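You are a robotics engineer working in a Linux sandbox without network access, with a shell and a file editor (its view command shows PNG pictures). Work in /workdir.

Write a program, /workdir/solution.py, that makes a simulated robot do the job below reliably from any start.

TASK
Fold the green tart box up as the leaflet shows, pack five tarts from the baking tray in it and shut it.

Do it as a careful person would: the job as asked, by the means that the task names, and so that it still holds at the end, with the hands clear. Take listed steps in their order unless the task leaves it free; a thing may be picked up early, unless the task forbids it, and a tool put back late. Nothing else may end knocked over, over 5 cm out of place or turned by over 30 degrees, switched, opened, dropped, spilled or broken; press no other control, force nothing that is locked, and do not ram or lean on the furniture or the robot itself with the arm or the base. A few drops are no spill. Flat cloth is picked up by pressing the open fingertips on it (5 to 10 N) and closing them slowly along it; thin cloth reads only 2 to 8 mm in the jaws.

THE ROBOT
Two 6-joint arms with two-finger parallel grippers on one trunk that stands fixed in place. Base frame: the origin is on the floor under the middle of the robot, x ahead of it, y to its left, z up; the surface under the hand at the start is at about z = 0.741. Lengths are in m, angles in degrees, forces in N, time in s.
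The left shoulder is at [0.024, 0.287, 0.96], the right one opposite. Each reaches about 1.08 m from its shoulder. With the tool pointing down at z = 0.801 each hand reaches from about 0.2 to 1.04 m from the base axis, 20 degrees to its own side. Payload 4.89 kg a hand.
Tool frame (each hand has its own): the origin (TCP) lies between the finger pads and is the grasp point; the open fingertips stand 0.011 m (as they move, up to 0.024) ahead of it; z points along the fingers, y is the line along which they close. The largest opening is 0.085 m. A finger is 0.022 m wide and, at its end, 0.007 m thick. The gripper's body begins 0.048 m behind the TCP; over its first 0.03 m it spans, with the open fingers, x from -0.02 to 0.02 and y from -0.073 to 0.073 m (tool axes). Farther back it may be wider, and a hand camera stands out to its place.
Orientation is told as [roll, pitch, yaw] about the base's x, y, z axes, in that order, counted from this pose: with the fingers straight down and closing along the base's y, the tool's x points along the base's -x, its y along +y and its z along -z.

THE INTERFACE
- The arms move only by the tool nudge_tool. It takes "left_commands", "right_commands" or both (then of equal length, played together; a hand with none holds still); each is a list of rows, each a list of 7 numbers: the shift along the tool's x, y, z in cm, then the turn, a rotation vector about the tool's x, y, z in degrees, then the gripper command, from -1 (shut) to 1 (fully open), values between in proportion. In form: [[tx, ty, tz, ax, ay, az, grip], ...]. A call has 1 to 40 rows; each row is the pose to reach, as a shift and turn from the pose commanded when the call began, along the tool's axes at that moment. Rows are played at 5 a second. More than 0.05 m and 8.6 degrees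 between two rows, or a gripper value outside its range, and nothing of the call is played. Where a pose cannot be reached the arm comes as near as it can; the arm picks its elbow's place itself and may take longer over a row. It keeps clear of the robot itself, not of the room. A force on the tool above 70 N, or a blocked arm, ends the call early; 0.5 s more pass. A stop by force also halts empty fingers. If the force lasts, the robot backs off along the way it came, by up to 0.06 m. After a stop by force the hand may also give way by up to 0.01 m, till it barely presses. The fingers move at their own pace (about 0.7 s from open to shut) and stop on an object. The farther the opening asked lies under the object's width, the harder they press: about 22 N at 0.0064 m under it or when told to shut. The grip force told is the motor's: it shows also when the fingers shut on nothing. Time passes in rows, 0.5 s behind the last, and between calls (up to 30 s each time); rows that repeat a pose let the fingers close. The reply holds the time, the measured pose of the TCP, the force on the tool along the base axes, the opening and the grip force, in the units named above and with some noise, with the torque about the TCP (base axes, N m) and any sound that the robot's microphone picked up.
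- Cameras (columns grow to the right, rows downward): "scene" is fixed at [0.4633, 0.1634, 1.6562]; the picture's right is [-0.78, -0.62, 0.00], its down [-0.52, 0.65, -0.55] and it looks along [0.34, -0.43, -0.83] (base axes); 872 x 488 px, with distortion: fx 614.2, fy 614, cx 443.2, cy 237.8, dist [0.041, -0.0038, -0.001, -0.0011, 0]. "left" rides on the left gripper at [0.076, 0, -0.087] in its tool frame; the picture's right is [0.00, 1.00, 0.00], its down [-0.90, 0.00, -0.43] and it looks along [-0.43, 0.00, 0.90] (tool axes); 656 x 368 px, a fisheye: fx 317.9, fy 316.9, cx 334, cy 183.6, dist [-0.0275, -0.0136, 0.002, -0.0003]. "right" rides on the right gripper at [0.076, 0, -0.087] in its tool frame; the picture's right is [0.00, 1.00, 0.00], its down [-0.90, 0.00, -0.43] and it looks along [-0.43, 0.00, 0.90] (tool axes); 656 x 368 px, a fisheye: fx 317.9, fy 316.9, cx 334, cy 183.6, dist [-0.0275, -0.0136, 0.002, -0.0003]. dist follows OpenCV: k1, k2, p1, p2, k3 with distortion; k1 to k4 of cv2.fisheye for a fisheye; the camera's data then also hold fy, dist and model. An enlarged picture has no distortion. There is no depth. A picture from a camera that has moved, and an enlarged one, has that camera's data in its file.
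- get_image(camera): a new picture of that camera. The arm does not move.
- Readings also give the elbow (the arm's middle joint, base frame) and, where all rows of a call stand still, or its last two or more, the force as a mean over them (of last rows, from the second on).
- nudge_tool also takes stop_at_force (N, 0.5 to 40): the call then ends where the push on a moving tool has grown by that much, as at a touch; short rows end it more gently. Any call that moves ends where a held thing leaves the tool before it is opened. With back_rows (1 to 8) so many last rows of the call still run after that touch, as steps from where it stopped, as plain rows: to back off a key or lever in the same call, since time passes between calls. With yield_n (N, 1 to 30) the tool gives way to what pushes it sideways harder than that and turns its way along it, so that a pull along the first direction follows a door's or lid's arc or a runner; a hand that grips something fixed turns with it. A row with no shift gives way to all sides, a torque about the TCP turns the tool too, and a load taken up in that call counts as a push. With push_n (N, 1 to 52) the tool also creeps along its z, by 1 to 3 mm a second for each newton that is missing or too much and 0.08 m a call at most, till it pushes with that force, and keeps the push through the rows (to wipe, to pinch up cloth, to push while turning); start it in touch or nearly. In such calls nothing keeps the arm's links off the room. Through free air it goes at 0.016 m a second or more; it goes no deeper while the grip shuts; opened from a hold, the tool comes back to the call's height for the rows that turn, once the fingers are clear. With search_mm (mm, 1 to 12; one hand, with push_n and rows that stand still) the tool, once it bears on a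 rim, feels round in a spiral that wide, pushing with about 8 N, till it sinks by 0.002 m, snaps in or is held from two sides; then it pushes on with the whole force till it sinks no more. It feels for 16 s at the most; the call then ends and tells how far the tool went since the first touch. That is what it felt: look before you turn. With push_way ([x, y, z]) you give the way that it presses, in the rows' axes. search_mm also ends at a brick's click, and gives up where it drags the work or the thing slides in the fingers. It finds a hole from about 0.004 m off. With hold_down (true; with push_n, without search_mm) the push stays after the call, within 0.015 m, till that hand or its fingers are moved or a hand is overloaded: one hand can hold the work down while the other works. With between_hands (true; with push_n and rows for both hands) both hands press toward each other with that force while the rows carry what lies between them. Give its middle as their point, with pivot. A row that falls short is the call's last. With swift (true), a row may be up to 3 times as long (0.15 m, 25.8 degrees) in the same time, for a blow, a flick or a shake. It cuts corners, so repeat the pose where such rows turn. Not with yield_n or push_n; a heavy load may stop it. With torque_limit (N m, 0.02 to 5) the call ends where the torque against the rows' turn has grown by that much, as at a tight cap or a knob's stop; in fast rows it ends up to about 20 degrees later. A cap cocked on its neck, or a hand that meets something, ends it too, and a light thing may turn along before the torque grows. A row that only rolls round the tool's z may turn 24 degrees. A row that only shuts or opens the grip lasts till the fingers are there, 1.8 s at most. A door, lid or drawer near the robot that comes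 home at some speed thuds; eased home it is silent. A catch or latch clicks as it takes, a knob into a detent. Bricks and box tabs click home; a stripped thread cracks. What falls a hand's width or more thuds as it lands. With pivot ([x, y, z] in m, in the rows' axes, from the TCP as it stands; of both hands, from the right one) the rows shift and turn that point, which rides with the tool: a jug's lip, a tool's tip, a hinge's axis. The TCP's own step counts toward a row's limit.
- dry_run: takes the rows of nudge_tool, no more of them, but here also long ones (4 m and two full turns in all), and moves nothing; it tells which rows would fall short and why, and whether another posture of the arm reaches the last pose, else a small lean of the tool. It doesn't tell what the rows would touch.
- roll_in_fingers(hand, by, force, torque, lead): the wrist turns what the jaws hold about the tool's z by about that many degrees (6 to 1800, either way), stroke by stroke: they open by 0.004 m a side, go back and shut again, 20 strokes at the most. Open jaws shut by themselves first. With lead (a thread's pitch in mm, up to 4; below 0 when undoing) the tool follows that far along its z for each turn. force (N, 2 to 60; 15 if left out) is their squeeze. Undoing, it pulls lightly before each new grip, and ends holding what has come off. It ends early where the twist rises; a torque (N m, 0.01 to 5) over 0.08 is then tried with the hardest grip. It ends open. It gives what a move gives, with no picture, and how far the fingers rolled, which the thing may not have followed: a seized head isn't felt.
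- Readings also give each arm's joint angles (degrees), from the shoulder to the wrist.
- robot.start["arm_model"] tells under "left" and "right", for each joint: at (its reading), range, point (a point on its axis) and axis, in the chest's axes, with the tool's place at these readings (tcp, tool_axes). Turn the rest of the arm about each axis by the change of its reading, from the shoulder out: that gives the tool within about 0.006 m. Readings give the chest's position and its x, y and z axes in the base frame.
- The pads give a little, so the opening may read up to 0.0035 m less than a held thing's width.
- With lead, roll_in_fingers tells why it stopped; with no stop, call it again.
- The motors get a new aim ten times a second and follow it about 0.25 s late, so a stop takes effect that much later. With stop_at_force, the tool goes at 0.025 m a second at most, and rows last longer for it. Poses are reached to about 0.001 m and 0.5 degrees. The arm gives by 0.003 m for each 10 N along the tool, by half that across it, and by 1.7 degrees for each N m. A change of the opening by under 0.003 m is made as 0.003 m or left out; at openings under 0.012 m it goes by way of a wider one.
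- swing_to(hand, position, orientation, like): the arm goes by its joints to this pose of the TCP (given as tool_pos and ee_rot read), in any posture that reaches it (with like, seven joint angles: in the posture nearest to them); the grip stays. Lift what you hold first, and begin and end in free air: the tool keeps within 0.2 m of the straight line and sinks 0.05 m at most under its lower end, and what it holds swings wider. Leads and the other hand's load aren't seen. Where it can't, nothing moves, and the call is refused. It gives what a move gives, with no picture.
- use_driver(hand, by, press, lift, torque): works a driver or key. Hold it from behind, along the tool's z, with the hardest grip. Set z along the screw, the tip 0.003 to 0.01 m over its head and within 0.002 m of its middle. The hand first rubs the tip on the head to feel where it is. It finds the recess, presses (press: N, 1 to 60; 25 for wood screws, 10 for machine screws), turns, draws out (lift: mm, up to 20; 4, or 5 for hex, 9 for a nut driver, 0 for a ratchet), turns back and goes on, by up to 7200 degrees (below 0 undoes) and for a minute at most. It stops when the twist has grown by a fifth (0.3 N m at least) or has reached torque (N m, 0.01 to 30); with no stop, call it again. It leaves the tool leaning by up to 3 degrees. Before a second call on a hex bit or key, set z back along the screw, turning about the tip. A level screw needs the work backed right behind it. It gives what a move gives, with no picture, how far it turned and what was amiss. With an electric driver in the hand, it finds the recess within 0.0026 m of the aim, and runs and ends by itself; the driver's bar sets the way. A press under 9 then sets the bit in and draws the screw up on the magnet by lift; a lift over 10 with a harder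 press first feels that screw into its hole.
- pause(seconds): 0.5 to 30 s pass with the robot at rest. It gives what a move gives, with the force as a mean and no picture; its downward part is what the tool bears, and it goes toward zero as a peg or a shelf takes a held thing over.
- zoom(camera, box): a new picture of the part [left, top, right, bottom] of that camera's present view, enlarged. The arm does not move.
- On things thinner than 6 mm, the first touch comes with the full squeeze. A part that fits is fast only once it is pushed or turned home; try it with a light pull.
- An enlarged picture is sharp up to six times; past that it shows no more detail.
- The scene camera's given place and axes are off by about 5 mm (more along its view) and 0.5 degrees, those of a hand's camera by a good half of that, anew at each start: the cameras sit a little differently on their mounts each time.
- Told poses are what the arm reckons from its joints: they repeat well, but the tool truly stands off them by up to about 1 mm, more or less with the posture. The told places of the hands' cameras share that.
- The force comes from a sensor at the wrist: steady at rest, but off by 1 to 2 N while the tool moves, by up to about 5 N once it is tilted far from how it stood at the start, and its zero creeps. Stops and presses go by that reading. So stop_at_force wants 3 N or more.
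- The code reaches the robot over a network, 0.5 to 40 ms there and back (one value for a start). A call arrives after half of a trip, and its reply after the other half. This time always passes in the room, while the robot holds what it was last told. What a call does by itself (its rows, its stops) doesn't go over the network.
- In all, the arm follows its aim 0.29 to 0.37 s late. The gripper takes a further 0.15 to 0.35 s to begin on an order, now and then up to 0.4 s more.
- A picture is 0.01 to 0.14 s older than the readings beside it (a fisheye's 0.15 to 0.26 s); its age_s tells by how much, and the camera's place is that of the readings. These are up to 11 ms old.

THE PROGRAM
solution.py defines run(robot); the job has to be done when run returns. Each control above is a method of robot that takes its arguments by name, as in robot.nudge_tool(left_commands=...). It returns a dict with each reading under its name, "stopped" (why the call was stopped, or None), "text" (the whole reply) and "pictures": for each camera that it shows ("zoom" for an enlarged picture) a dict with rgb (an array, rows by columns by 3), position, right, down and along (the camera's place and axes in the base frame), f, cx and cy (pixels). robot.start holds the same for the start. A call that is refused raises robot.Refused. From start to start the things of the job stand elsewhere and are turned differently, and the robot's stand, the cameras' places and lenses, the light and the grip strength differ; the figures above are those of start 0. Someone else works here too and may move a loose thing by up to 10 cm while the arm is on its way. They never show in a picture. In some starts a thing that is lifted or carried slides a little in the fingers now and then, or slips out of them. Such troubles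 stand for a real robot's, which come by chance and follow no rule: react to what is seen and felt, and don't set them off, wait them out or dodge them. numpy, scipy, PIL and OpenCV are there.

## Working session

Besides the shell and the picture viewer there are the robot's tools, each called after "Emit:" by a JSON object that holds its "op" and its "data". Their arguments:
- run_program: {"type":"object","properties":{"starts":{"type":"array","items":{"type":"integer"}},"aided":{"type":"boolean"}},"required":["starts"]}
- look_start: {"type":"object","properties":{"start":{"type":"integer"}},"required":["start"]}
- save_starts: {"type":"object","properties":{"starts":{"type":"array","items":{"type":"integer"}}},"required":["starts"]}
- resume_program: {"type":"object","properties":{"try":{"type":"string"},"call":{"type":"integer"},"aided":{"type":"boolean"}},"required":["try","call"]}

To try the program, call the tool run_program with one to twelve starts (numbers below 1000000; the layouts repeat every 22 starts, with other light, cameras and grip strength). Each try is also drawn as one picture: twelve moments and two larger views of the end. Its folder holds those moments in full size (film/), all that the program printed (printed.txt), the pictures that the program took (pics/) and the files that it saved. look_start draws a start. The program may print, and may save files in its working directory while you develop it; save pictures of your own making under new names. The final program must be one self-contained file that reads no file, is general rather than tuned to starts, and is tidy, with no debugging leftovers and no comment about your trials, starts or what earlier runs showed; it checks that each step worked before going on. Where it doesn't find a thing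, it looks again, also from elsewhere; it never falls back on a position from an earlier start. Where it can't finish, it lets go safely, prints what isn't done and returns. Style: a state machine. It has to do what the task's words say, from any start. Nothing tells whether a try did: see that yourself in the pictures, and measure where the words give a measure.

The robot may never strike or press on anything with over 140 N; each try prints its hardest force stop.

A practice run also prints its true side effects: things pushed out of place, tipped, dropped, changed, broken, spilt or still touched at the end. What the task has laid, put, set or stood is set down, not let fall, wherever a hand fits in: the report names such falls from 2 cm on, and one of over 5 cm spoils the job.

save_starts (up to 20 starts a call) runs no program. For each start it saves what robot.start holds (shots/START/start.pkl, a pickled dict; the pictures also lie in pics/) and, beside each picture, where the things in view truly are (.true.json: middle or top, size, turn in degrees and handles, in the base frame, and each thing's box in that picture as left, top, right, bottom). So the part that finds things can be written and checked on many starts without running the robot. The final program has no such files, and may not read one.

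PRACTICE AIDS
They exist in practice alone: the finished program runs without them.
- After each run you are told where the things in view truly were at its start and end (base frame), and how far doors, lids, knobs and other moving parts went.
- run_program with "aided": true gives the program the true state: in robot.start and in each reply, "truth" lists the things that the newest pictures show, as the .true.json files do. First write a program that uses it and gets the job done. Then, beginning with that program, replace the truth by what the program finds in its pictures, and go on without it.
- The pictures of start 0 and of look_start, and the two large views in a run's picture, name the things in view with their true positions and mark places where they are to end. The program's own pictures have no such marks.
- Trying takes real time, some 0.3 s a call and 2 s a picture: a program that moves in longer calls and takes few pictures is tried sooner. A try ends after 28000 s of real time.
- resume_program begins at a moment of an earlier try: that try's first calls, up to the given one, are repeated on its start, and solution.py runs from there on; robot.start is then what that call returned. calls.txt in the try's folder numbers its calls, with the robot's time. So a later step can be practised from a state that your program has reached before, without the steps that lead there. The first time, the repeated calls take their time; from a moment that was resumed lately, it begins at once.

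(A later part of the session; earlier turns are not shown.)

```bash
cd /workdir && wc -l src/*.py && cat src/1_core.py src/2_box.py
```

```text
  227 src/1_core.py
  140 src/2_box.py
  277 src/3_vision.py
  149 src/4_job.py
  626 src/5_steps.py
 1419 total
"""Fold the green tart box as its leaflet shows, pack five tarts in it and shut it.

Lengths are in mm, angles in degrees, forces in N. Most moves are written in the
box's own frame: its origin lies on the table under the middle of the base, X points
to the near side (toward the robot), Y to the lid, Z up.
"""
import re
from collections import Counter, namedtuple

import cv2
import numpy as np
from scipy.ndimage import map_coordinates
from scipy.spatial.transform import Rotation

LEFT, RIGHT, SCENE = 'left', 'right', 'scene'
X, Y, Z = np.eye(3)


class Setback(Exception):
    """A step did not go as planned: let go, look again and carry on from what is seen."""


# ---------------------------------------------------------------- geometry

def sin(angle):
    return np.sin(np.radians(angle))


def cos(angle):
    return np.cos(np.radians(angle))


def unit(vector):
    return np.asarray(vector, float) / np.linalg.norm(vector)


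def bearing(vector):
    return np.degrees(np.arctan2(vector[1], vector[0]))


def wrapped(angle):
    return (angle + 180) % 360 - 180


def turn(axis, angle):
    return Rotation.from_rotvec(unit(axis) * angle, degrees=True).as_matrix()


def tool(along, camera):
    """Tool axes with the fingers along one direction and the camera toward another."""
    z = unit(along)
    y = unit(np.cross(z, camera))
    return np.stack([np.cross(y, z), y, z], axis=1)


def leaning(tilt, toward, camera):
    """Tool axes with the fingers tilted from straight down toward a level direction."""
    return tool(sin(tilt) * unit(toward) - cos(tilt) * Z, camera)


# ---------------------------------------------------------------- hands

Pose = namedtuple('Pose', 'at axes opening')

OPEN = 85.0
PAD = 6.5            # a finger's thickness at its tip
FINGER = 12.3        # and farther up
HALF_WIDTH = 11.0    # half of a finger's width
TOOL_DOWN = np.diag([-1.0, 1.0, -1.0])


def tip_length(opening):
    """How far the fingertips stand ahead of the TCP."""
    return np.sqrt(57.15 ** 2 - (opening / 2 - 5.2) ** 2) - 33.0


def tip_pose(point, axes, opening=0.0, contact=(0, 0, 0)):
    """The pose that brings a contact (tool axes, from between the fingertips) to a point."""
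    return Pose(point - axes @ (contact + tip_length(opening) * Z), axes, opening)


def shifted(pose, shift):
    return pose._replace(at=pose.at + shift)


def backed(pose, distance):
    return shifted(pose, -distance * pose.axes[:, 2])


def opened(pose, opening):
    return pose._replace(opening=opening)


def between(start, poses, step, swing):
    """The poses, with enough others between them to keep every row short."""
    path = []
    for goal in poses:
        spin = Rotation.from_matrix(start.axes.T @ goal.axes).as_rotvec(degrees=True)
        way = goal.at - start.at
        count = int(np.ceil(max(np.linalg.norm(way) / step, np.linalg.norm(spin) / swing, 1)))
        for share in np.arange(1, count + 1) / count:
            axes = start.axes @ Rotation.from_rotvec(spin * share, degrees=True).as_matrix()
            opening = start.opening + share * (goal.opening - start.opening)
            path.append(Pose(start.at + share * way, axes, opening))
        start = goal
    return path


class Hands:
    """Moves the two hands through poses given in the base frame."""

    def __init__(self, robot):
        self.robot, self.reply = robot, robot.start
        self.aim = {hand: self.pose(hand) for hand in (LEFT, RIGHT)}
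        self.tare = {hand: np.zeros(3) for hand in (LEFT, RIGHT)}
        self.gripping = set()
        self.clicks = 0

    def pose(self, hand):
        angles = self.reply[f'{hand}_ee_rot']
        axes = Rotation.from_euler('xyz', angles, degrees=True).as_matrix() @ TOOL_DOWN
        return Pose(1000 * np.array(self.reply[f'{hand}_tool_pos']), axes,
                    1000 * self.reply[f'{hand}_opening'])

    def tip(self, hand, contact=(0, 0, 0)):
        at, axes, opening = self.pose(hand)
        return at + axes @ (contact + tip_length(opening) * Z)

    def force(self, hand):
        """The force on the tool, counted from its last rest in free air."""
        reading = self.reply.get(f'{hand}_mean force', self.reply[f'{hand}_ft_force'])
        return np.array(reading) - self.tare[hand]

    def squeeze(self, hand):
        return self.reply[f'{hand}_grasp_force']

    def sync(self, hand):
        self.aim[hand] = opened(self.pose(hand), self.aim[hand].opening)

    def note(self, reply):
        self.reply = reply
        self.clicks += str(reply.get('heard', '')).count('click')

    def wait(self, seconds):
        self.note(self.robot.pause(seconds=seconds))

    def rows(self, hand, path):
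        at, axes, _ = self.aim[hand]
        return [np.r_[axes.T @ (pose.at - at) / 10,
                      Rotation.from_matrix(axes.T @ pose.axes).as_rotvec(degrees=True),
                      np.clip(2 * pose.opening / OPEN - 1, -1, 1)].tolist() for pose in path]

    def play(self, paths, **options):
        """Play one path a hand, row by row. Tells whether a touch ended it."""
        while paths:
            paths = {hand: between(self.aim[hand], path, 42, 8.2) for hand, path in paths.items()}
            count = min(max(map(len, paths.values())), 40)
            parts = {hand: (path + path[-1:] * count)[:count] for hand, path in paths.items()}
            rows = {f'{hand}_commands': self.rows(hand, part) for hand, part in parts.items()}
            self.note(self.robot.nudge_tool(**rows, **options))
            stopped = self.reply['stopped'] or ''
            for hand, part in parts.items():
                self.aim[hand] = part[-1]
                give = 0.6 * np.linalg.norm(self.force(hand))
                short = np.linalg.norm(self.pose(hand).at - part[-1].at) - give
                if stopped or 'push_n' in options:
                    self.sync(hand)
                elif short > 4:
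                    self.fell_short(hand, short)
            if any(self.pose(hand).opening < 1 for hand in self.gripping):
                raise Setback('the card slipped out of the fingers')
            if 'as was asked' in stopped:
                return True
            # Fingers that only rested on something also report that it left them.
            if stopped and 'held thing' not in stopped:
                raise Setback(stopped)
            row = re.search(r'row ([1-9]\d*)', stopped)
            done = int(row[1]) if row else count
            paths = {hand: path[done:] for hand, path in paths.items() if path[done:]}
        return False

    def fell_short(self, hand, distance):
        self.sync(hand)
        if distance > 30:
            raise Setback(f'the {hand} hand fell {distance:.0f} mm short of its aim')

    def move(self, hand, poses, step=40, swing=8, **options):
        return self.play({hand: between(self.aim[hand], poses, step, swing)}, **options)

    def travel(self, **ways):
        """Move empty hands to places in free air, and take the forces there as zero."""
        self.play({hand: poses + poses[-1:] * 2 for hand, poses in ways.items()})
        for hand in ways:
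            self.sync(hand)
            self.tare[hand] = self.tare[hand] + self.force(hand)

    def touch(self, hand, pose, force=4, step=2):
        """Creep toward a pose; tell whether something was met on the way."""
        return self.move(hand, [pose] * 2, step, stop_at_force=force)

    def press(self, hand, force, poses=None, keep=True, **options):
        """Bear straight down with a force, standing still or along some poses."""
        down = (self.aim[hand].axes.T @ -Z).tolist()
        return self.move(hand, poses or [self.aim[hand]] * 5, push_n=force, push_way=down,
                         hold_down=keep, **options)

    def set_opening(self, hand, opening):
        self.gripping.discard(hand)
        self.move(hand, [opened(self.aim[hand], opening)] * 4)

    def clasp(self, hand, thinnest=1, thickest=7):
        self.set_opening(hand, 0)
        if not thinnest < self.pose(hand).opening < thickest:
            raise Setback(f'the {hand} hand has not got the card')
        self.gripping.add(hand)

    def withdraw(self, hand, distance, way=Z):
        """Leave a contact in a straight line."""
        goal = shifted(self.aim[hand], distance * way)
        for _ in range(3):
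            rows = self.rows(hand, between(self.aim[hand], [goal] * 3, 20, 8))
            self.note(self.robot.nudge_tool(**{f'{hand}_commands': rows}))
            self.sync(hand)
            if not self.reply['stopped']:
                break


# ---------------------------------------------------------------- the box

Panel = namedtuple('Panel', 'parent hinge outward corners')

CARD = 3.0
HALF_X, HALF_Y = 86.5, 91.5     # from the middle of the base to its creases
WALL = 51.0                     # the height of sides and walls
EAR_Y, EAR = 88.2, 59.0         # where an ear is hinged, and its length
LID, LID_HALF = 173.0, 81.7
WING = 42.3                     # the depth of the lid's wings and flap
SQUARE = 90.0                   # the angle of a panel that the others hold in place
SIDES = {'near': 1, 'far': -1}


def cut_blank():
    """The panels of the flat blank, each after the panel that it is hinged to."""
    def strip(parent, start, end, half, end_half=None):
        end_half = end_half or half
        corners = [(-half, start), (half, start), (end_half, end), (-end_half, end)]
        return Panel(parent, start * Y, np.sign(end) * Y, np.array(corners))

    lid_start = HALF_Y + WALL
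    panels = {
        'base': strip(None, -HALF_Y, HALF_Y, HALF_X),
        'front wall': strip('base', -HALF_Y, -142.5, HALF_X),
        'wall top': strip('front wall', -142.5, -149.3, 83),
        'inner wall': strip('wall top', -149.3, -199.8, 83, 80),
        'back wall': strip('base', HALF_Y, lid_start, HALF_X),
        'lid': strip('back wall', lid_start, lid_start + LID, LID_HALF),
        'flap': strip('lid', lid_start + LID, lid_start + LID + WING, 76, 65),
    }
    side = [(HALF_X, -EAR_Y), (HALF_X + WALL, -EAR_Y), (HALF_X + WALL, EAR_Y), (HALF_X, EAR_Y)]
    ear = [(90, EAR_Y), (135.5, EAR_Y), (135.5, 127), (125, EAR_Y + EAR), (90, EAR_Y + EAR)]
    wing = [(LID_HALF, 150), (107, 165), (LID_HALF + WING, 196), (LID_HALF + WING, 291),
            (LID_HALF, 307)]
    for name, sx in SIDES.items():
        panels[f'{name} side'] = Panel('base', sx * HALF_X * X, sx * X, np.array(side) * (sx, 1))
        panels[f'{name} wing'] = Panel('lid', sx * LID_HALF * X, sx * X, np.array(wing) * (sx, 1))
        for end, sy in (('front', -1), ('back', 1)):
            panels[f'{name} {end} ear'] = Panel(f'{name} side', sy * EAR_Y * Y, sy * Y,
                                                np.array(ear) * (sx, sy))
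    return panels


def rim_points(corners, spacing=9.0):
    """Points round a panel, in the middle of the card's thickness."""
    sides = zip(corners, np.roll(corners, -1, axis=0))
    rim = np.vstack([np.linspace(a, b, int(np.linalg.norm(b - a) / spacing) + 1, endpoint=False)
                     for a, b in sides])
    return np.c_[rim, np.full(len(rim), CARD / 2)]


PANELS = cut_blank()
RIMS = {name: rim_points(panel.corners) for name, panel in PANELS.items()}


class Frame:
    """A level frame on the table."""

    def __init__(self, origin, yaw):
        self.origin, self.yaw, self.axes = np.array(origin, float), yaw, turn(Z, yaw)

    def world(self, points):
        return self.origin + np.asarray(points, float) @ self.axes.T

    def local(self, points):
        return (points - self.origin) @ self.axes

    def pose(self, point, axes, opening=0.0, contact=(0, 0, 0)):
        return tip_pose(self.world(point), self.axes @ axes, opening, contact)

    def beside(self, x=0.0, y=0.0, yaw=0.0):
        return Frame(self.world((x, y, 0)), self.yaw + yaw)


class Box(Frame):
    """Where the box stands ('x', 'y', 'z', 'yaw') and how far each panel is folded."""

    def __init__(self, values):
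        self.values = {**dict.fromkeys(PANELS, 0.0), **values}
        super().__init__([self.values[name] for name in 'xyz'], self.values['yaw'])

    def __getitem__(self, name):
        return self.values[name]

    def having(self, values):
        return Box({**self.values, **values})

    def placed(self, frame):
        return self.having({'x': frame.origin[0], 'y': frame.origin[1], 'yaw': frame.yaw})

    def panels(self):
        """Each panel's rim and normal, in the base frame."""
        folds = {}
        for name, panel in PANELS.items():
            axes, origin = folds.get(panel.parent, (self.axes, self.origin))
            fold = turn(np.cross(panel.outward, Z), self[name])
            hinge = panel.hinge + CARD / 2 * Z
            folds[name] = axes @ fold, origin + axes @ (hinge - fold @ hinge)
        return [(RIMS[name] @ axes.T + origin, axes[:, 2]) for name, (axes, origin) in folds.items()]

    def rim(self):
        return np.vstack([rim for rim, _ in self.panels()])


def shut_fingers():
    """Points on the outside of the shut fingers, in tool axes from their tip."""
    blocks = ((HALF_WIDTH, PAD, 0, 37.5), (8.5, FINGER, 6.5, 37.5), (14, 14, 37.5, 60))
    return np.array([point for x, y, low, high in blocks for z in np.arange(low, high, 1.5)
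                     for share in np.linspace(-1, 1, 7) for sign in (-1, 1)
                     for point in ((share * x, sign * y, -z), (sign * x, share * y, -z))])


class Crease:
    """A spot on a panel's hinge, in some frame. The panel folds from outward to inward."""

    FINGERS = shut_fingers()

    def __init__(self, frame, spot, outward, inward, length, half_span):
        self.frame, self.spot = frame, np.array(spot, float)
        self.outward, self.inward = outward, inward
        self.length, self.half_span = length, half_span

    def along(self, angle):
        return cos(angle) * self.outward + sin(angle) * self.inward

    def back(self, angle, radius):
        """A point on the back of the panel."""
        return self.spot + radius * self.along(angle) + CARD / 2 * self.along(angle - 90)

    def push(self, angle, radius, axes):
        """The pose in which the shut fingers just touch the back of the panel."""
        tip, normal = radius * self.along(angle), self.along(angle + 90)
        points = tip + self.FINGERS @ axes.T
        over = ((points @ self.along(angle) < self.length)
                & (np.abs(points @ np.cross(self.outward, self.inward)) < self.half_span))
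        depth = (points[over] @ normal).max() + CARD / 2
        return self.frame.pose(self.spot + tip - depth * normal, axes)
```

```bash
cd /workdir && cat src/3_vision.py
```

```text
# ---------------------------------------------------------------- seeing

TART_RADIUS, TART_HEIGHT = 25.0, 18.0
TRAY, TRAY_FLOOR = np.array([75.0, 117.5, 5.0]), 4.0     # half of the tray's size; its floor
TRAY_RIM = rim_points(TRAY[:2] * [(-1, -1), (1, -1), (1, 1), (-1, 1)], 16)
MOUNT_ERROR = {LEFT: (3.0, 0.3), RIGHT: (3.0, 0.3), SCENE: (7.0, 0.5)}


def sample(image, pixels, order=1):
    """An image's values at some pixels; zero outside it."""
    return map_coordinates(image, [pixels[..., 1], pixels[..., 0]], order=order)


class View:
    """One picture, sorted by colour, and the camera that took it."""

    def __init__(self, camera, picture, mount):
        self.camera, self.picture, self.mount = camera, picture, mount
        self.position = 1000 * np.array(picture['position'])
        self.axes = np.stack([picture['right'], picture['down'], picture['along']], axis=1)
        rgb = cv2.GaussianBlur(np.asarray(picture['rgb'], np.float32), (0, 0), 0.7)
        red, green, blue = cv2.split(rgb)
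        self.green = green - np.maximum(red, blue)
        self.warmth = (red - blue) / (red + blue + 20)
        self.shade = np.log(green + blue + 20)
        card = self.green > 0.14 * green + 3
        backdrop = ~card & (rgb.max(axis=2) > 62)
        usual = np.median(np.append(self.warmth[self.warmth > 0.2], 0.3))
        wood = (self.warmth > 0.68 * usual) & (self.green < 0.04 * green)
        self.card, self.backdrop, self.wood = np.float32([card, backdrop, wood])

    def project(self, points):
        local = (points - self.position) @ self.axes - self.mount[:3]
        local = local @ Rotation.from_rotvec(self.mount[3:], degrees=True).as_matrix()
        x, y, z = np.moveaxis(local, -1, 0)
        lens, k = self.picture, self.picture.get('dist', np.zeros(5))
        if lens.get('model') == 'fisheye':
            radius = np.hypot(x, y) + 1e-9
            angle = np.minimum(np.arctan2(radius, z), 1.7)
            scale = angle * np.polyval([k[3], k[2], k[1], k[0], 1], angle ** 2) / radius
            u, v = x * scale, y * scale
        else:
            x, y = np.clip([x, y] / np.maximum(z, 1), -1.5, 1.5)
            square = x * x + y * y
            scale = np.polyval([k[4], k[1], k[0], 1], square)
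            u = x * scale + 2 * k[2] * x * y + k[3] * (square + 2 * x * x)
            v = y * scale + 2 * k[3] * x * y + k[2] * (square + 2 * y * y)
        return np.stack([lens['f'] * u + lens['cx'],
                         lens.get('fy', lens['f']) * v + lens['cy']], axis=-1)

    def clear_of_fingers(self, pixels):
        """Whether pixels of a hand's camera lie above where its fingers can show."""
        return pixels[..., 1] < self.picture['cy'] + 32

    def faces(self, box):
        """The rims of the panels' faces that are turned to the camera, and what they cover.

        Only the faces are green; the card's cut edges are brown.
        """
        mask, rims = np.zeros(self.card.shape, np.uint8), []
        for rim, normal in box.panels():
            side = np.sign(normal @ (self.position - rim[0]))
            rims.append(self.project(rim + side * CARD / 2 * normal))
            cv2.fillPoly(mask, [np.int32(16 * rims[-1])], 1, shift=4)
        return rims, mask

    def outline(self, box):
        """The rim points that bound the box in this view: index, pixel, outward normal."""
        rims, mask = self.faces(box)
        pixels, mask = np.vstack(rims), np.int8(mask)
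        along = np.vstack([np.roll(rim, -1, axis=0) - np.roll(rim, 1, axis=0) for rim in rims])
        normal = along[:, ::-1] * (1, -1) / (np.linalg.norm(along, axis=1)[:, None] + 1e-9)
        ahead, behind = (sum(sample(mask, pixels + way * far * normal, 0) for far in (2, 4, 6))
                         for way in (1, -1))
        normal[ahead > behind] *= -1
        inside = np.all((pixels > 7) & (pixels < np.array(mask.shape[::-1]) - 8), axis=1)
        index = np.flatnonzero(inside & (np.abs(ahead - behind) == 3))
        return index, pixels[index], normal[index]

    def votes(self, box):
        """How many points of the outline meet the card's edge, and how many plainly do not."""
        _, pixels, normal = self.outline(box)
        inner, outer = pixels - 4 * normal, pixels + 4 * normal
        return [np.sum(sample(inside, inner, 0) * sample(outside, outer, 0)) for inside, outside in
                ((self.card, self.backdrop), (self.card, self.card), (self.wood, self.wood))]

    def edges(self, box, reach):
        """Where the card's edge shows near the outline: index, normal, offset along it."""
        index, pixels, normal = self.outline(box)
        steps = np.arange(-reach - 3, reach + 3.1, 0.5)
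        line = pixels[:, None] + steps[:, None] * normal[:, None]
        green, steps = sample(self.green, line), steps[6:-6]
        drop = np.maximum(green[:, 4:-8] - green[:, 8:-4], 0)
        valid = sample(self.card, line[:, :-12], 0) * sample(self.backdrop, line[:, 12:], 0)
        merit = drop * valid * (1 - 0.5 * np.abs(steps) / reach)
        weight = drop ** 2 * (np.abs(steps - steps[merit.argmax(axis=1)][:, None]) <= 1.5) + 1e-9
        offset = weight @ steps / weight.sum(axis=1)
        found = merit.max(axis=1) > 6
        return index[found], normal[found], offset[found]


def agreement(box, views):
    """The share of the box's outline, as far as it shows, that lies on the card's edge."""
    votes = np.sum([view.votes(box) for view in views], axis=0)
    return votes[0] / (votes.sum() + 5)


def search(box, views, reach, swing, step):
    """The shift and turn of the box, on a grid, that covers most card and least table."""
    spots = box.local(np.vstack([rim.mean(axis=0) + share * (rim[first::10] - rim.mean(axis=0))
                                 for rim, _ in box.panels()
                                 for first, share in ((0, 0.85), (5, 0.5))]))
    shifts = np.array([(x, y, 0) for x in np.arange(-reach[0], reach[0] + 1, step)
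                       for y in np.arange(-reach[1], reach[1] + 1, step)])
    best = []
    for yaw in box.yaw + np.arange(-swing, swing + 1, step / 2):
        points = Frame(box.origin, yaw).world(spots) + shifts[:, None]
        score = sum(sample(view.card - view.wood, view.project(points), 0).sum(axis=1)
                    for view in views)
        best.append((score.max(), yaw, score.argmax()))
    _, yaw, index = max(best)
    return box.placed(Frame(box.origin + shifts[index], yaw))


def fit(box, views, spread, reaches, calibrate=False):
    """Fit the values named in spread (with how far each may be off) to the card's edges.

    With calibrate, how the cameras sit on their mounts is fitted too.
    """
    names = list(spread)
    mounts = {view.camera: view.mount for view in views} if calibrate else {}
    knobs = [(camera, i) for camera in mounts for i in range(6)]
    sigma = np.array([*spread.values(), *(MOUNT_ERROR[camera][i // 3] for camera, i in knobs)])
    total = np.array([0.0] * len(names) + [mounts[camera][i] for camera, i in knobs])
    for reach in reaches:
        points = box.rim()
        varied = [box.having({name: box[name] + 0.1}).rim() for name in names]
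        slopes, offsets = [], []
        for view in views:
            index, normal, offset = view.edges(box, reach)
            moved = [view.project(other[index]) for other in varied]
            for camera, i in knobs:
                mounts[camera][i] += 0.1
                moved.append(view.project(points[index]))
                mounts[camera][i] -= 0.1
            slopes.append(np.sum((moved - view.project(points[index])) * normal, axis=2).T / 0.1)
            offsets.append(offset)
        slopes, offsets = np.vstack(slopes), np.concatenate(offsets)
        change = np.zeros(len(sigma))
        for _ in range(5):
            weight = 1 / (1 + ((offsets - slopes @ change) / (reach / 3)) ** 2) ** 2
            change = np.linalg.solve(slopes.T * weight @ slopes + np.diag(sigma ** -2.0),
                                     slopes.T * weight @ offsets - total / sigma ** 2)
        total += change
        box = box.having({name: box[name] + step for name, step in zip(names, change)})
        for (camera, i), step in zip(knobs, change[len(names):]):
            mounts[camera][i] += step
    return box


def scan(box, views, name):
    """The box with a panel at the angle that agrees best with the pictures."""
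    def merit(angle):
        trial = box.having({name: angle})
        cover = sum((view.faces(trial)[1] * (view.card - view.backdrop)).sum() for view in views)
        return cover - 2 * abs(angle - box[name])

    low = -40 if name.endswith(' ear') else 0
    high = 90 if name.endswith(('wall', 'lid')) else 120
    return box.having({name: max([*range(low, high, 4), high], key=merit)})


def locate(box, views, doubts):
    """The box where the views show it, or None. The panels in doubt may stand at any angle."""
    def settle(box, reaches):
        # Flat panels stay flat and locked ones square; folded ears do not show.
        loose = [name for name in PANELS if box[name] not in (0, SQUARE)
                 and not (name.endswith(' ear') and box[name] > 45)]
        return fit(box, views, {'x': 10, 'y': 10, 'yaw': 4, **dict.fromkeys(loose, 4)}, reaches)

    trials = []
    for lost in (False, True):
        trial = settle(search(box, views, (140, 140), 45, 10) if lost else box, (16, 10, 6, 4))
        for name in doubts:
            trial = scan(trial, views, name)
        trials.append(settle(trial, (8, 5, 4, 3)))
        if agreement(trials[-1], views) > 0.9:
            break
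    best = max(trials, key=lambda trial: agreement(trial, views))
    return best if agreement(best, views) > 0.6 else None


def find_table_edge(views, box):
    """A frame on the table's near edge beside the box, its X pointing off the table."""
    along, across = np.arange(-400, 401, 8), np.arange(40, 340)
    grid = across[:, None, None] * X + along[:, None] * Y
    best = []
    for yaw in np.arange(168, 192.1, 0.5):
        frame = Frame(box.origin, yaw)
        score = 0
        for view in views:
            pixels = view.project(frame.world(grid))
            warmth, clear = sample(view.warmth, pixels), sample(view.backdrop, pixels, 0)
            score += ((warmth[:-8] - warmth[8:]) * clear[:-8] * clear[8:]).sum(axis=1)
        best.append((score.max(), yaw, across[score.argmax() + 4]))
    score, yaw, distance = max(best)
    if score < 8:
        raise Setback("the table's edge is not seen")
    return Frame(box.origin, yaw).beside(x=distance)


def find_tray(views, edge, box):
    """The frame of the tray, a grey rectangle on the wood; None unless half of its rim shows."""
    step, border = 4, 38
    lane = edge.beside(y=edge.local(box.origin)[1])
    grid = lane.world(np.arange(-600, 90, step)[:, None, None] * X
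                      + np.arange(-760, 0, step)[:, None] * Y + TRAY_FLOOR * Z)
    maps = []
    for view in views:
        pixels = view.project(grid)
        maps.append(np.where(sample(view.backdrop, pixels, 0), sample(view.warmth, pixels), np.nan))
    maps = np.array(maps)

    def warmth_at(point):
        x, y = border + np.int32(np.round(point[:2] / step))
        return maps[:, x:x - 2 * border, y:y - 2 * border]

    best = []
    for yaw in range(0, 180, 3):
        inner, outer = (TRAY_RIM * (1 + gap / TRAY) @ turn(Z, yaw).T for gap in (-6, 6))
        score = np.mean([np.nan_to_num((warmth_at(b) - warmth_at(a)) / 0.1 - 0.3).clip(0, 1).max(axis=0)
                         for a, b in zip(inner, outer)], axis=0)
        best.append((score.max(), yaw, np.unravel_index(score.argmax(), score.shape)))
    score, yaw, (x, y) = max(best)
    return Frame(grid[x + border, y + border], lane.yaw + yaw) if score > 0.5 else None


def disc(radius):
    return cv2.getStructuringElement(cv2.MORPH_ELLIPSE, (2 * radius + 1,) * 2)


def smeared(image, radius):
    return cv2.filter2D(image, -1, disc(radius) / disc(radius).sum())


def around(image, radius):
    """For each pixel, the image's values on a circle round it."""
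    return np.array([np.roll(image, (round(radius * cos(a)), round(radius * sin(a))), (0, 1))
                     for a in range(0, 360, 20)])


def find_tarts(view, middle, reach, least_score=0.7):
    """The tarts within reach of a point on the table: brown discs with almond flakes on them.

    On the bare table only the flakes tell a tart from the wood, and only from near by.
    """
    shifts = np.arange(-reach - 30, reach + 31, 1.0)
    grid = middle + shifts[:, None, None] * X + shifts[:, None] * Y
    pixels = view.project(grid + (TRAY_FLOOR + TART_HEIGHT) * Z)
    warmth = cv2.GaussianBlur(sample(view.warmth, pixels), (0, 0), 1.2)
    brown = np.float32(cv2.morphologyEx(warmth, cv2.MORPH_CLOSE, disc(5)) > 0.19)
    brown *= sample(view.backdrop, pixels, 0)
    lit = around(sample(view.card + view.backdrop, pixels, 0), 29)
    roundness = np.clip((around(warmth, 20) - around(warmth, 27)) * lit / 0.15, 0, 1).mean(axis=0)
    shade = cv2.GaussianBlur(sample(view.shade, pixels), (0, 0), 1.5)
    xx, yy, xy = (cv2.Sobel(shade, -1, *order) / 4 for order in ((2, 0), (0, 2), (1, 1)))
    specks = np.clip(np.sqrt(np.maximum(xx * yy - xy * xy, 0)) - 0.008, 0, 0.025)
    flakes = np.sort(around(smeared(specks * (smeared(brown, 5) > 0.9), 7), 7), axis=0)[3]
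    score = (roundness + np.minimum(300 * flakes, 0.62)) * (smeared(brown, 19) > 0.92)
    score[np.linalg.norm(grid - middle, axis=2) > reach] = 0
    rim = np.clip(around(warmth, 22) - around(warmth, 26), 0, 0.2).mean(axis=0)
    points, tarts = grid.reshape(-1, 3), []
    while score.max() > least_score:
        apart = np.linalg.norm(grid - points[score.argmax()], axis=2)
        tarts.append(points[np.argmax(rim * (apart < 14))])
        score[apart < 1.6 * TART_RADIUS] = 0
    return tarts
```

```bash
cd /workdir && cat src/4_job.py
```

```text
# ---------------------------------------------------------------- the job

INSET = 100.0                    # the middle of the base is kept this far from the table's edge
REACH = np.array([-160, -365])   # and between these y, where both arms reach all round it
LEFT_MOUNT = np.array([60.0, 420.0, 960.0])
UPRIGHT = tool(-Z, X)            # fingers down, camera toward the robot
ACROSS = tool(-Z, Y)             # fingers down, camera toward the lid
FROM_FRONT = leaning(40, Y, -Y)
FROM_BACK = leaning(35, -Y, Y)


class Bench:
    """What is known of the table and the box, and the moves that all steps share."""

    def __init__(self, robot):
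        self.robot, self.hands = robot, Hands(robot)
        self.mounts = {camera: np.zeros(6) for camera in MOUNT_ERROR}
        self.box = self.edge = self.tray = None
        self.seen = {}

    def view(self, camera):
        picture = self.robot.get_image(camera=camera)['pictures'][camera]
        self.seen[camera] = View(camera, picture, self.mounts[camera])
        return self.seen[camera]

    def expect(self, angles):
        self.box = self.box.having(angles)

    def look(self, doubts=(), cameras=(LEFT, RIGHT)):
        box = locate(self.box, [self.view(camera) for camera in cameras], doubts)
        if not box:
            raise Setback('the box is not seen')
        return box

    def require(self, name, low, high):
        if not low <= self.box[name] <= high:
            raise Setback(f'the {name} stands at {self.box[name]:.0f} degrees')

    def lane(self):
        """The frame that the box would have if it stood square to the table's edge."""
        return self.edge.beside(-INSET, self.edge.local(self.box.origin)[1])

    def park(self):
        """Bring both hands up, to where their cameras see the box and the table before it."""
        lane, ways = self.lane(), {}
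        for hand, x, y, tilt in ((LEFT, -10, -220, 0), (RIGHT, -50, 170, 14)):
            goal = lane.pose((x, y, 290), leaning(tilt, X, X), OPEN)
            aim = self.hands.aim[hand]
            ways[hand] = [shifted(aim, max(goal.at[2] - 110 - aim.at[2], 0) * Z), goal]
        self.hands.travel(**ways)

    def confirm(self, cameras=(LEFT, RIGHT)):
        """Follow a small shift of the box; after a large one the step has to begin anew."""
        box, ends = self.look(cameras=cameras), [(0, -HALF_Y, 0), (0, HALF_Y, 0)]
        shift = np.linalg.norm(box.world(ends) - self.box.world(ends), axis=1).max()
        self.box = self.box.placed(box)
        if shift > 20:
            raise Setback('the box has moved')

    def review(self, doubts=()):
        self.park()
        self.box = self.look(doubts)
        self.tray = find_tray([self.seen[LEFT]], self.edge, self.box) or self.tray

    def hover(self, hand, point, axes, opening=0.0):
        """Bring a hand near its work, and see that the box is still where it was."""
        self.hands.travel(**{hand: [self.box.pose(point, axes, opening)]})
        self.confirm()

    def hold(self, hand, x, y, axes, opening, force):
        """Hold the base down with one hand."""
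        self.hover(hand, (x, y, 100), axes, opening)
        self.bear_down(hand, x, y, axes, opening, force)
        self.confirm()

    def bear_down(self, hand, x, y, axes, opening, force):
        if not self.hands.touch(hand, self.box.pose((x, y, 18), axes, opening), 12, 5):
            self.hands.touch(hand, self.box.pose((x, y, 0), axes, opening), 5, 3)
        if self.box.local(self.hands.tip(hand))[2] > 25:
            raise Setback('something is in the way over the base')
        self.hands.press(hand, force)

    def workplace(self):
        """Where the box should stand: square to the table's edge, and clear of the tray."""
        lane = self.lane()
        x, y, _ = lane.local(self.tray.world(TRAY_RIM)).T
        middle, corners = (240, 180) if self.box['front wall'] < 30 else (135, 120)
        clear = y + np.interp(np.abs(x), (100, 130, 190, 260), (middle, corners, corners, 0))
        return lane.beside(y=np.clip(clear.max(), *(lane.origin[1] - REACH)))

    def square_up(self):
        """Bring the box to its workplace unless it stands there."""
        goal = self.workplace()
        for _ in range(6):
            x, y, _ = goal.local(self.box.origin)
            if abs(x) < 9 and -12 < y < 22 and abs(wrapped(self.box.yaw - goal.yaw)) < 4:
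                return
            if self.box['near side'] > 60:
                self.carry(goal)
            else:
                self.drag(goal)
            self.review()
        raise Setback('the box does not come to its workplace')

    def drag(self, goal):
        """Slide the blank under two fingertips. It only turns while it slides: hence a detour."""
        spot = (0, HALF_Y + WALL / 2, CARD)
        self.hover(RIGHT, spot + 90 * Z, ACROSS, OPEN)
        self.hands.move(RIGHT, [self.box.pose(spot + 12 * Z, ACROSS, OPEN)] * 2)
        self.hands.touch(RIGHT, self.box.pose(spot - 5 * Z, ACROSS, OPEN), 5, 3)
        start, end = self.hands.aim[RIGHT], goal.pose(spot, ACROSS, OPEN)
        end.at[2] = start.at[2]
        swing = wrapped(goal.yaw - self.box.yaw)
        detour = Pose((start.at + end.at) / 2 + min(2.5 * abs(swing), 80) * goal.axes[:, 1],
                      turn(Z, swing / 2) @ start.axes, OPEN)
        self.hands.press(RIGHT, 14, [start] * 6 + [detour, end], keep=False, step=10, swing=3)
        self.hands.withdraw(RIGHT, 30)
        self.box = self.box.placed(goal)

    def take_side(self):
        """Take the near side between the right hand's fingers. Returns where, and how."""
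        axes = turn(Y, 90 - min(self.box['near side'] + 5, 90)) @ leaning(20, -Y, Y)
        opening = 24 if self.box['inner wall'] > 60 else 50
        self.hover(RIGHT, (HALF_X + 8, 20, 100), axes, opening)
        spot = np.array([HALF_X, 20, 20]) - 20 * axes[0, 2] * X
        self.hands.move(RIGHT, [self.box.pose(spot - 45 * axes[:, 2], axes, opening)] * 2)
        if self.hands.touch(RIGHT, self.box.pose(spot, axes, opening), 8, 5):
            raise Setback('the fingers do not get round the near side')
        self.hands.clasp(RIGHT)
        return spot, axes

    def carry(self, goal):
        spot, axes = self.take_side()
        self.hands.move(RIGHT, [goal.pose(spot, axes)] * 2, step=10, swing=3)
        self.box = self.box.placed(goal)
        self.hands.set_opening(RIGHT, 36)
        self.hands.withdraw(RIGHT, 60)

    def let_go(self):
        """Open what holds card, and draw both hands back along their fingers."""
        self.hands.gripping.clear()
        for hand in (LEFT, RIGHT):
            self.hands.sync(hand)
            pose = self.hands.pose(hand)
            if 1 < pose.opening < 55:
                self.hands.set_opening(hand, pose.opening + 14)
            self.hands.withdraw(hand, 70, -pose.axes[:, 2])
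```

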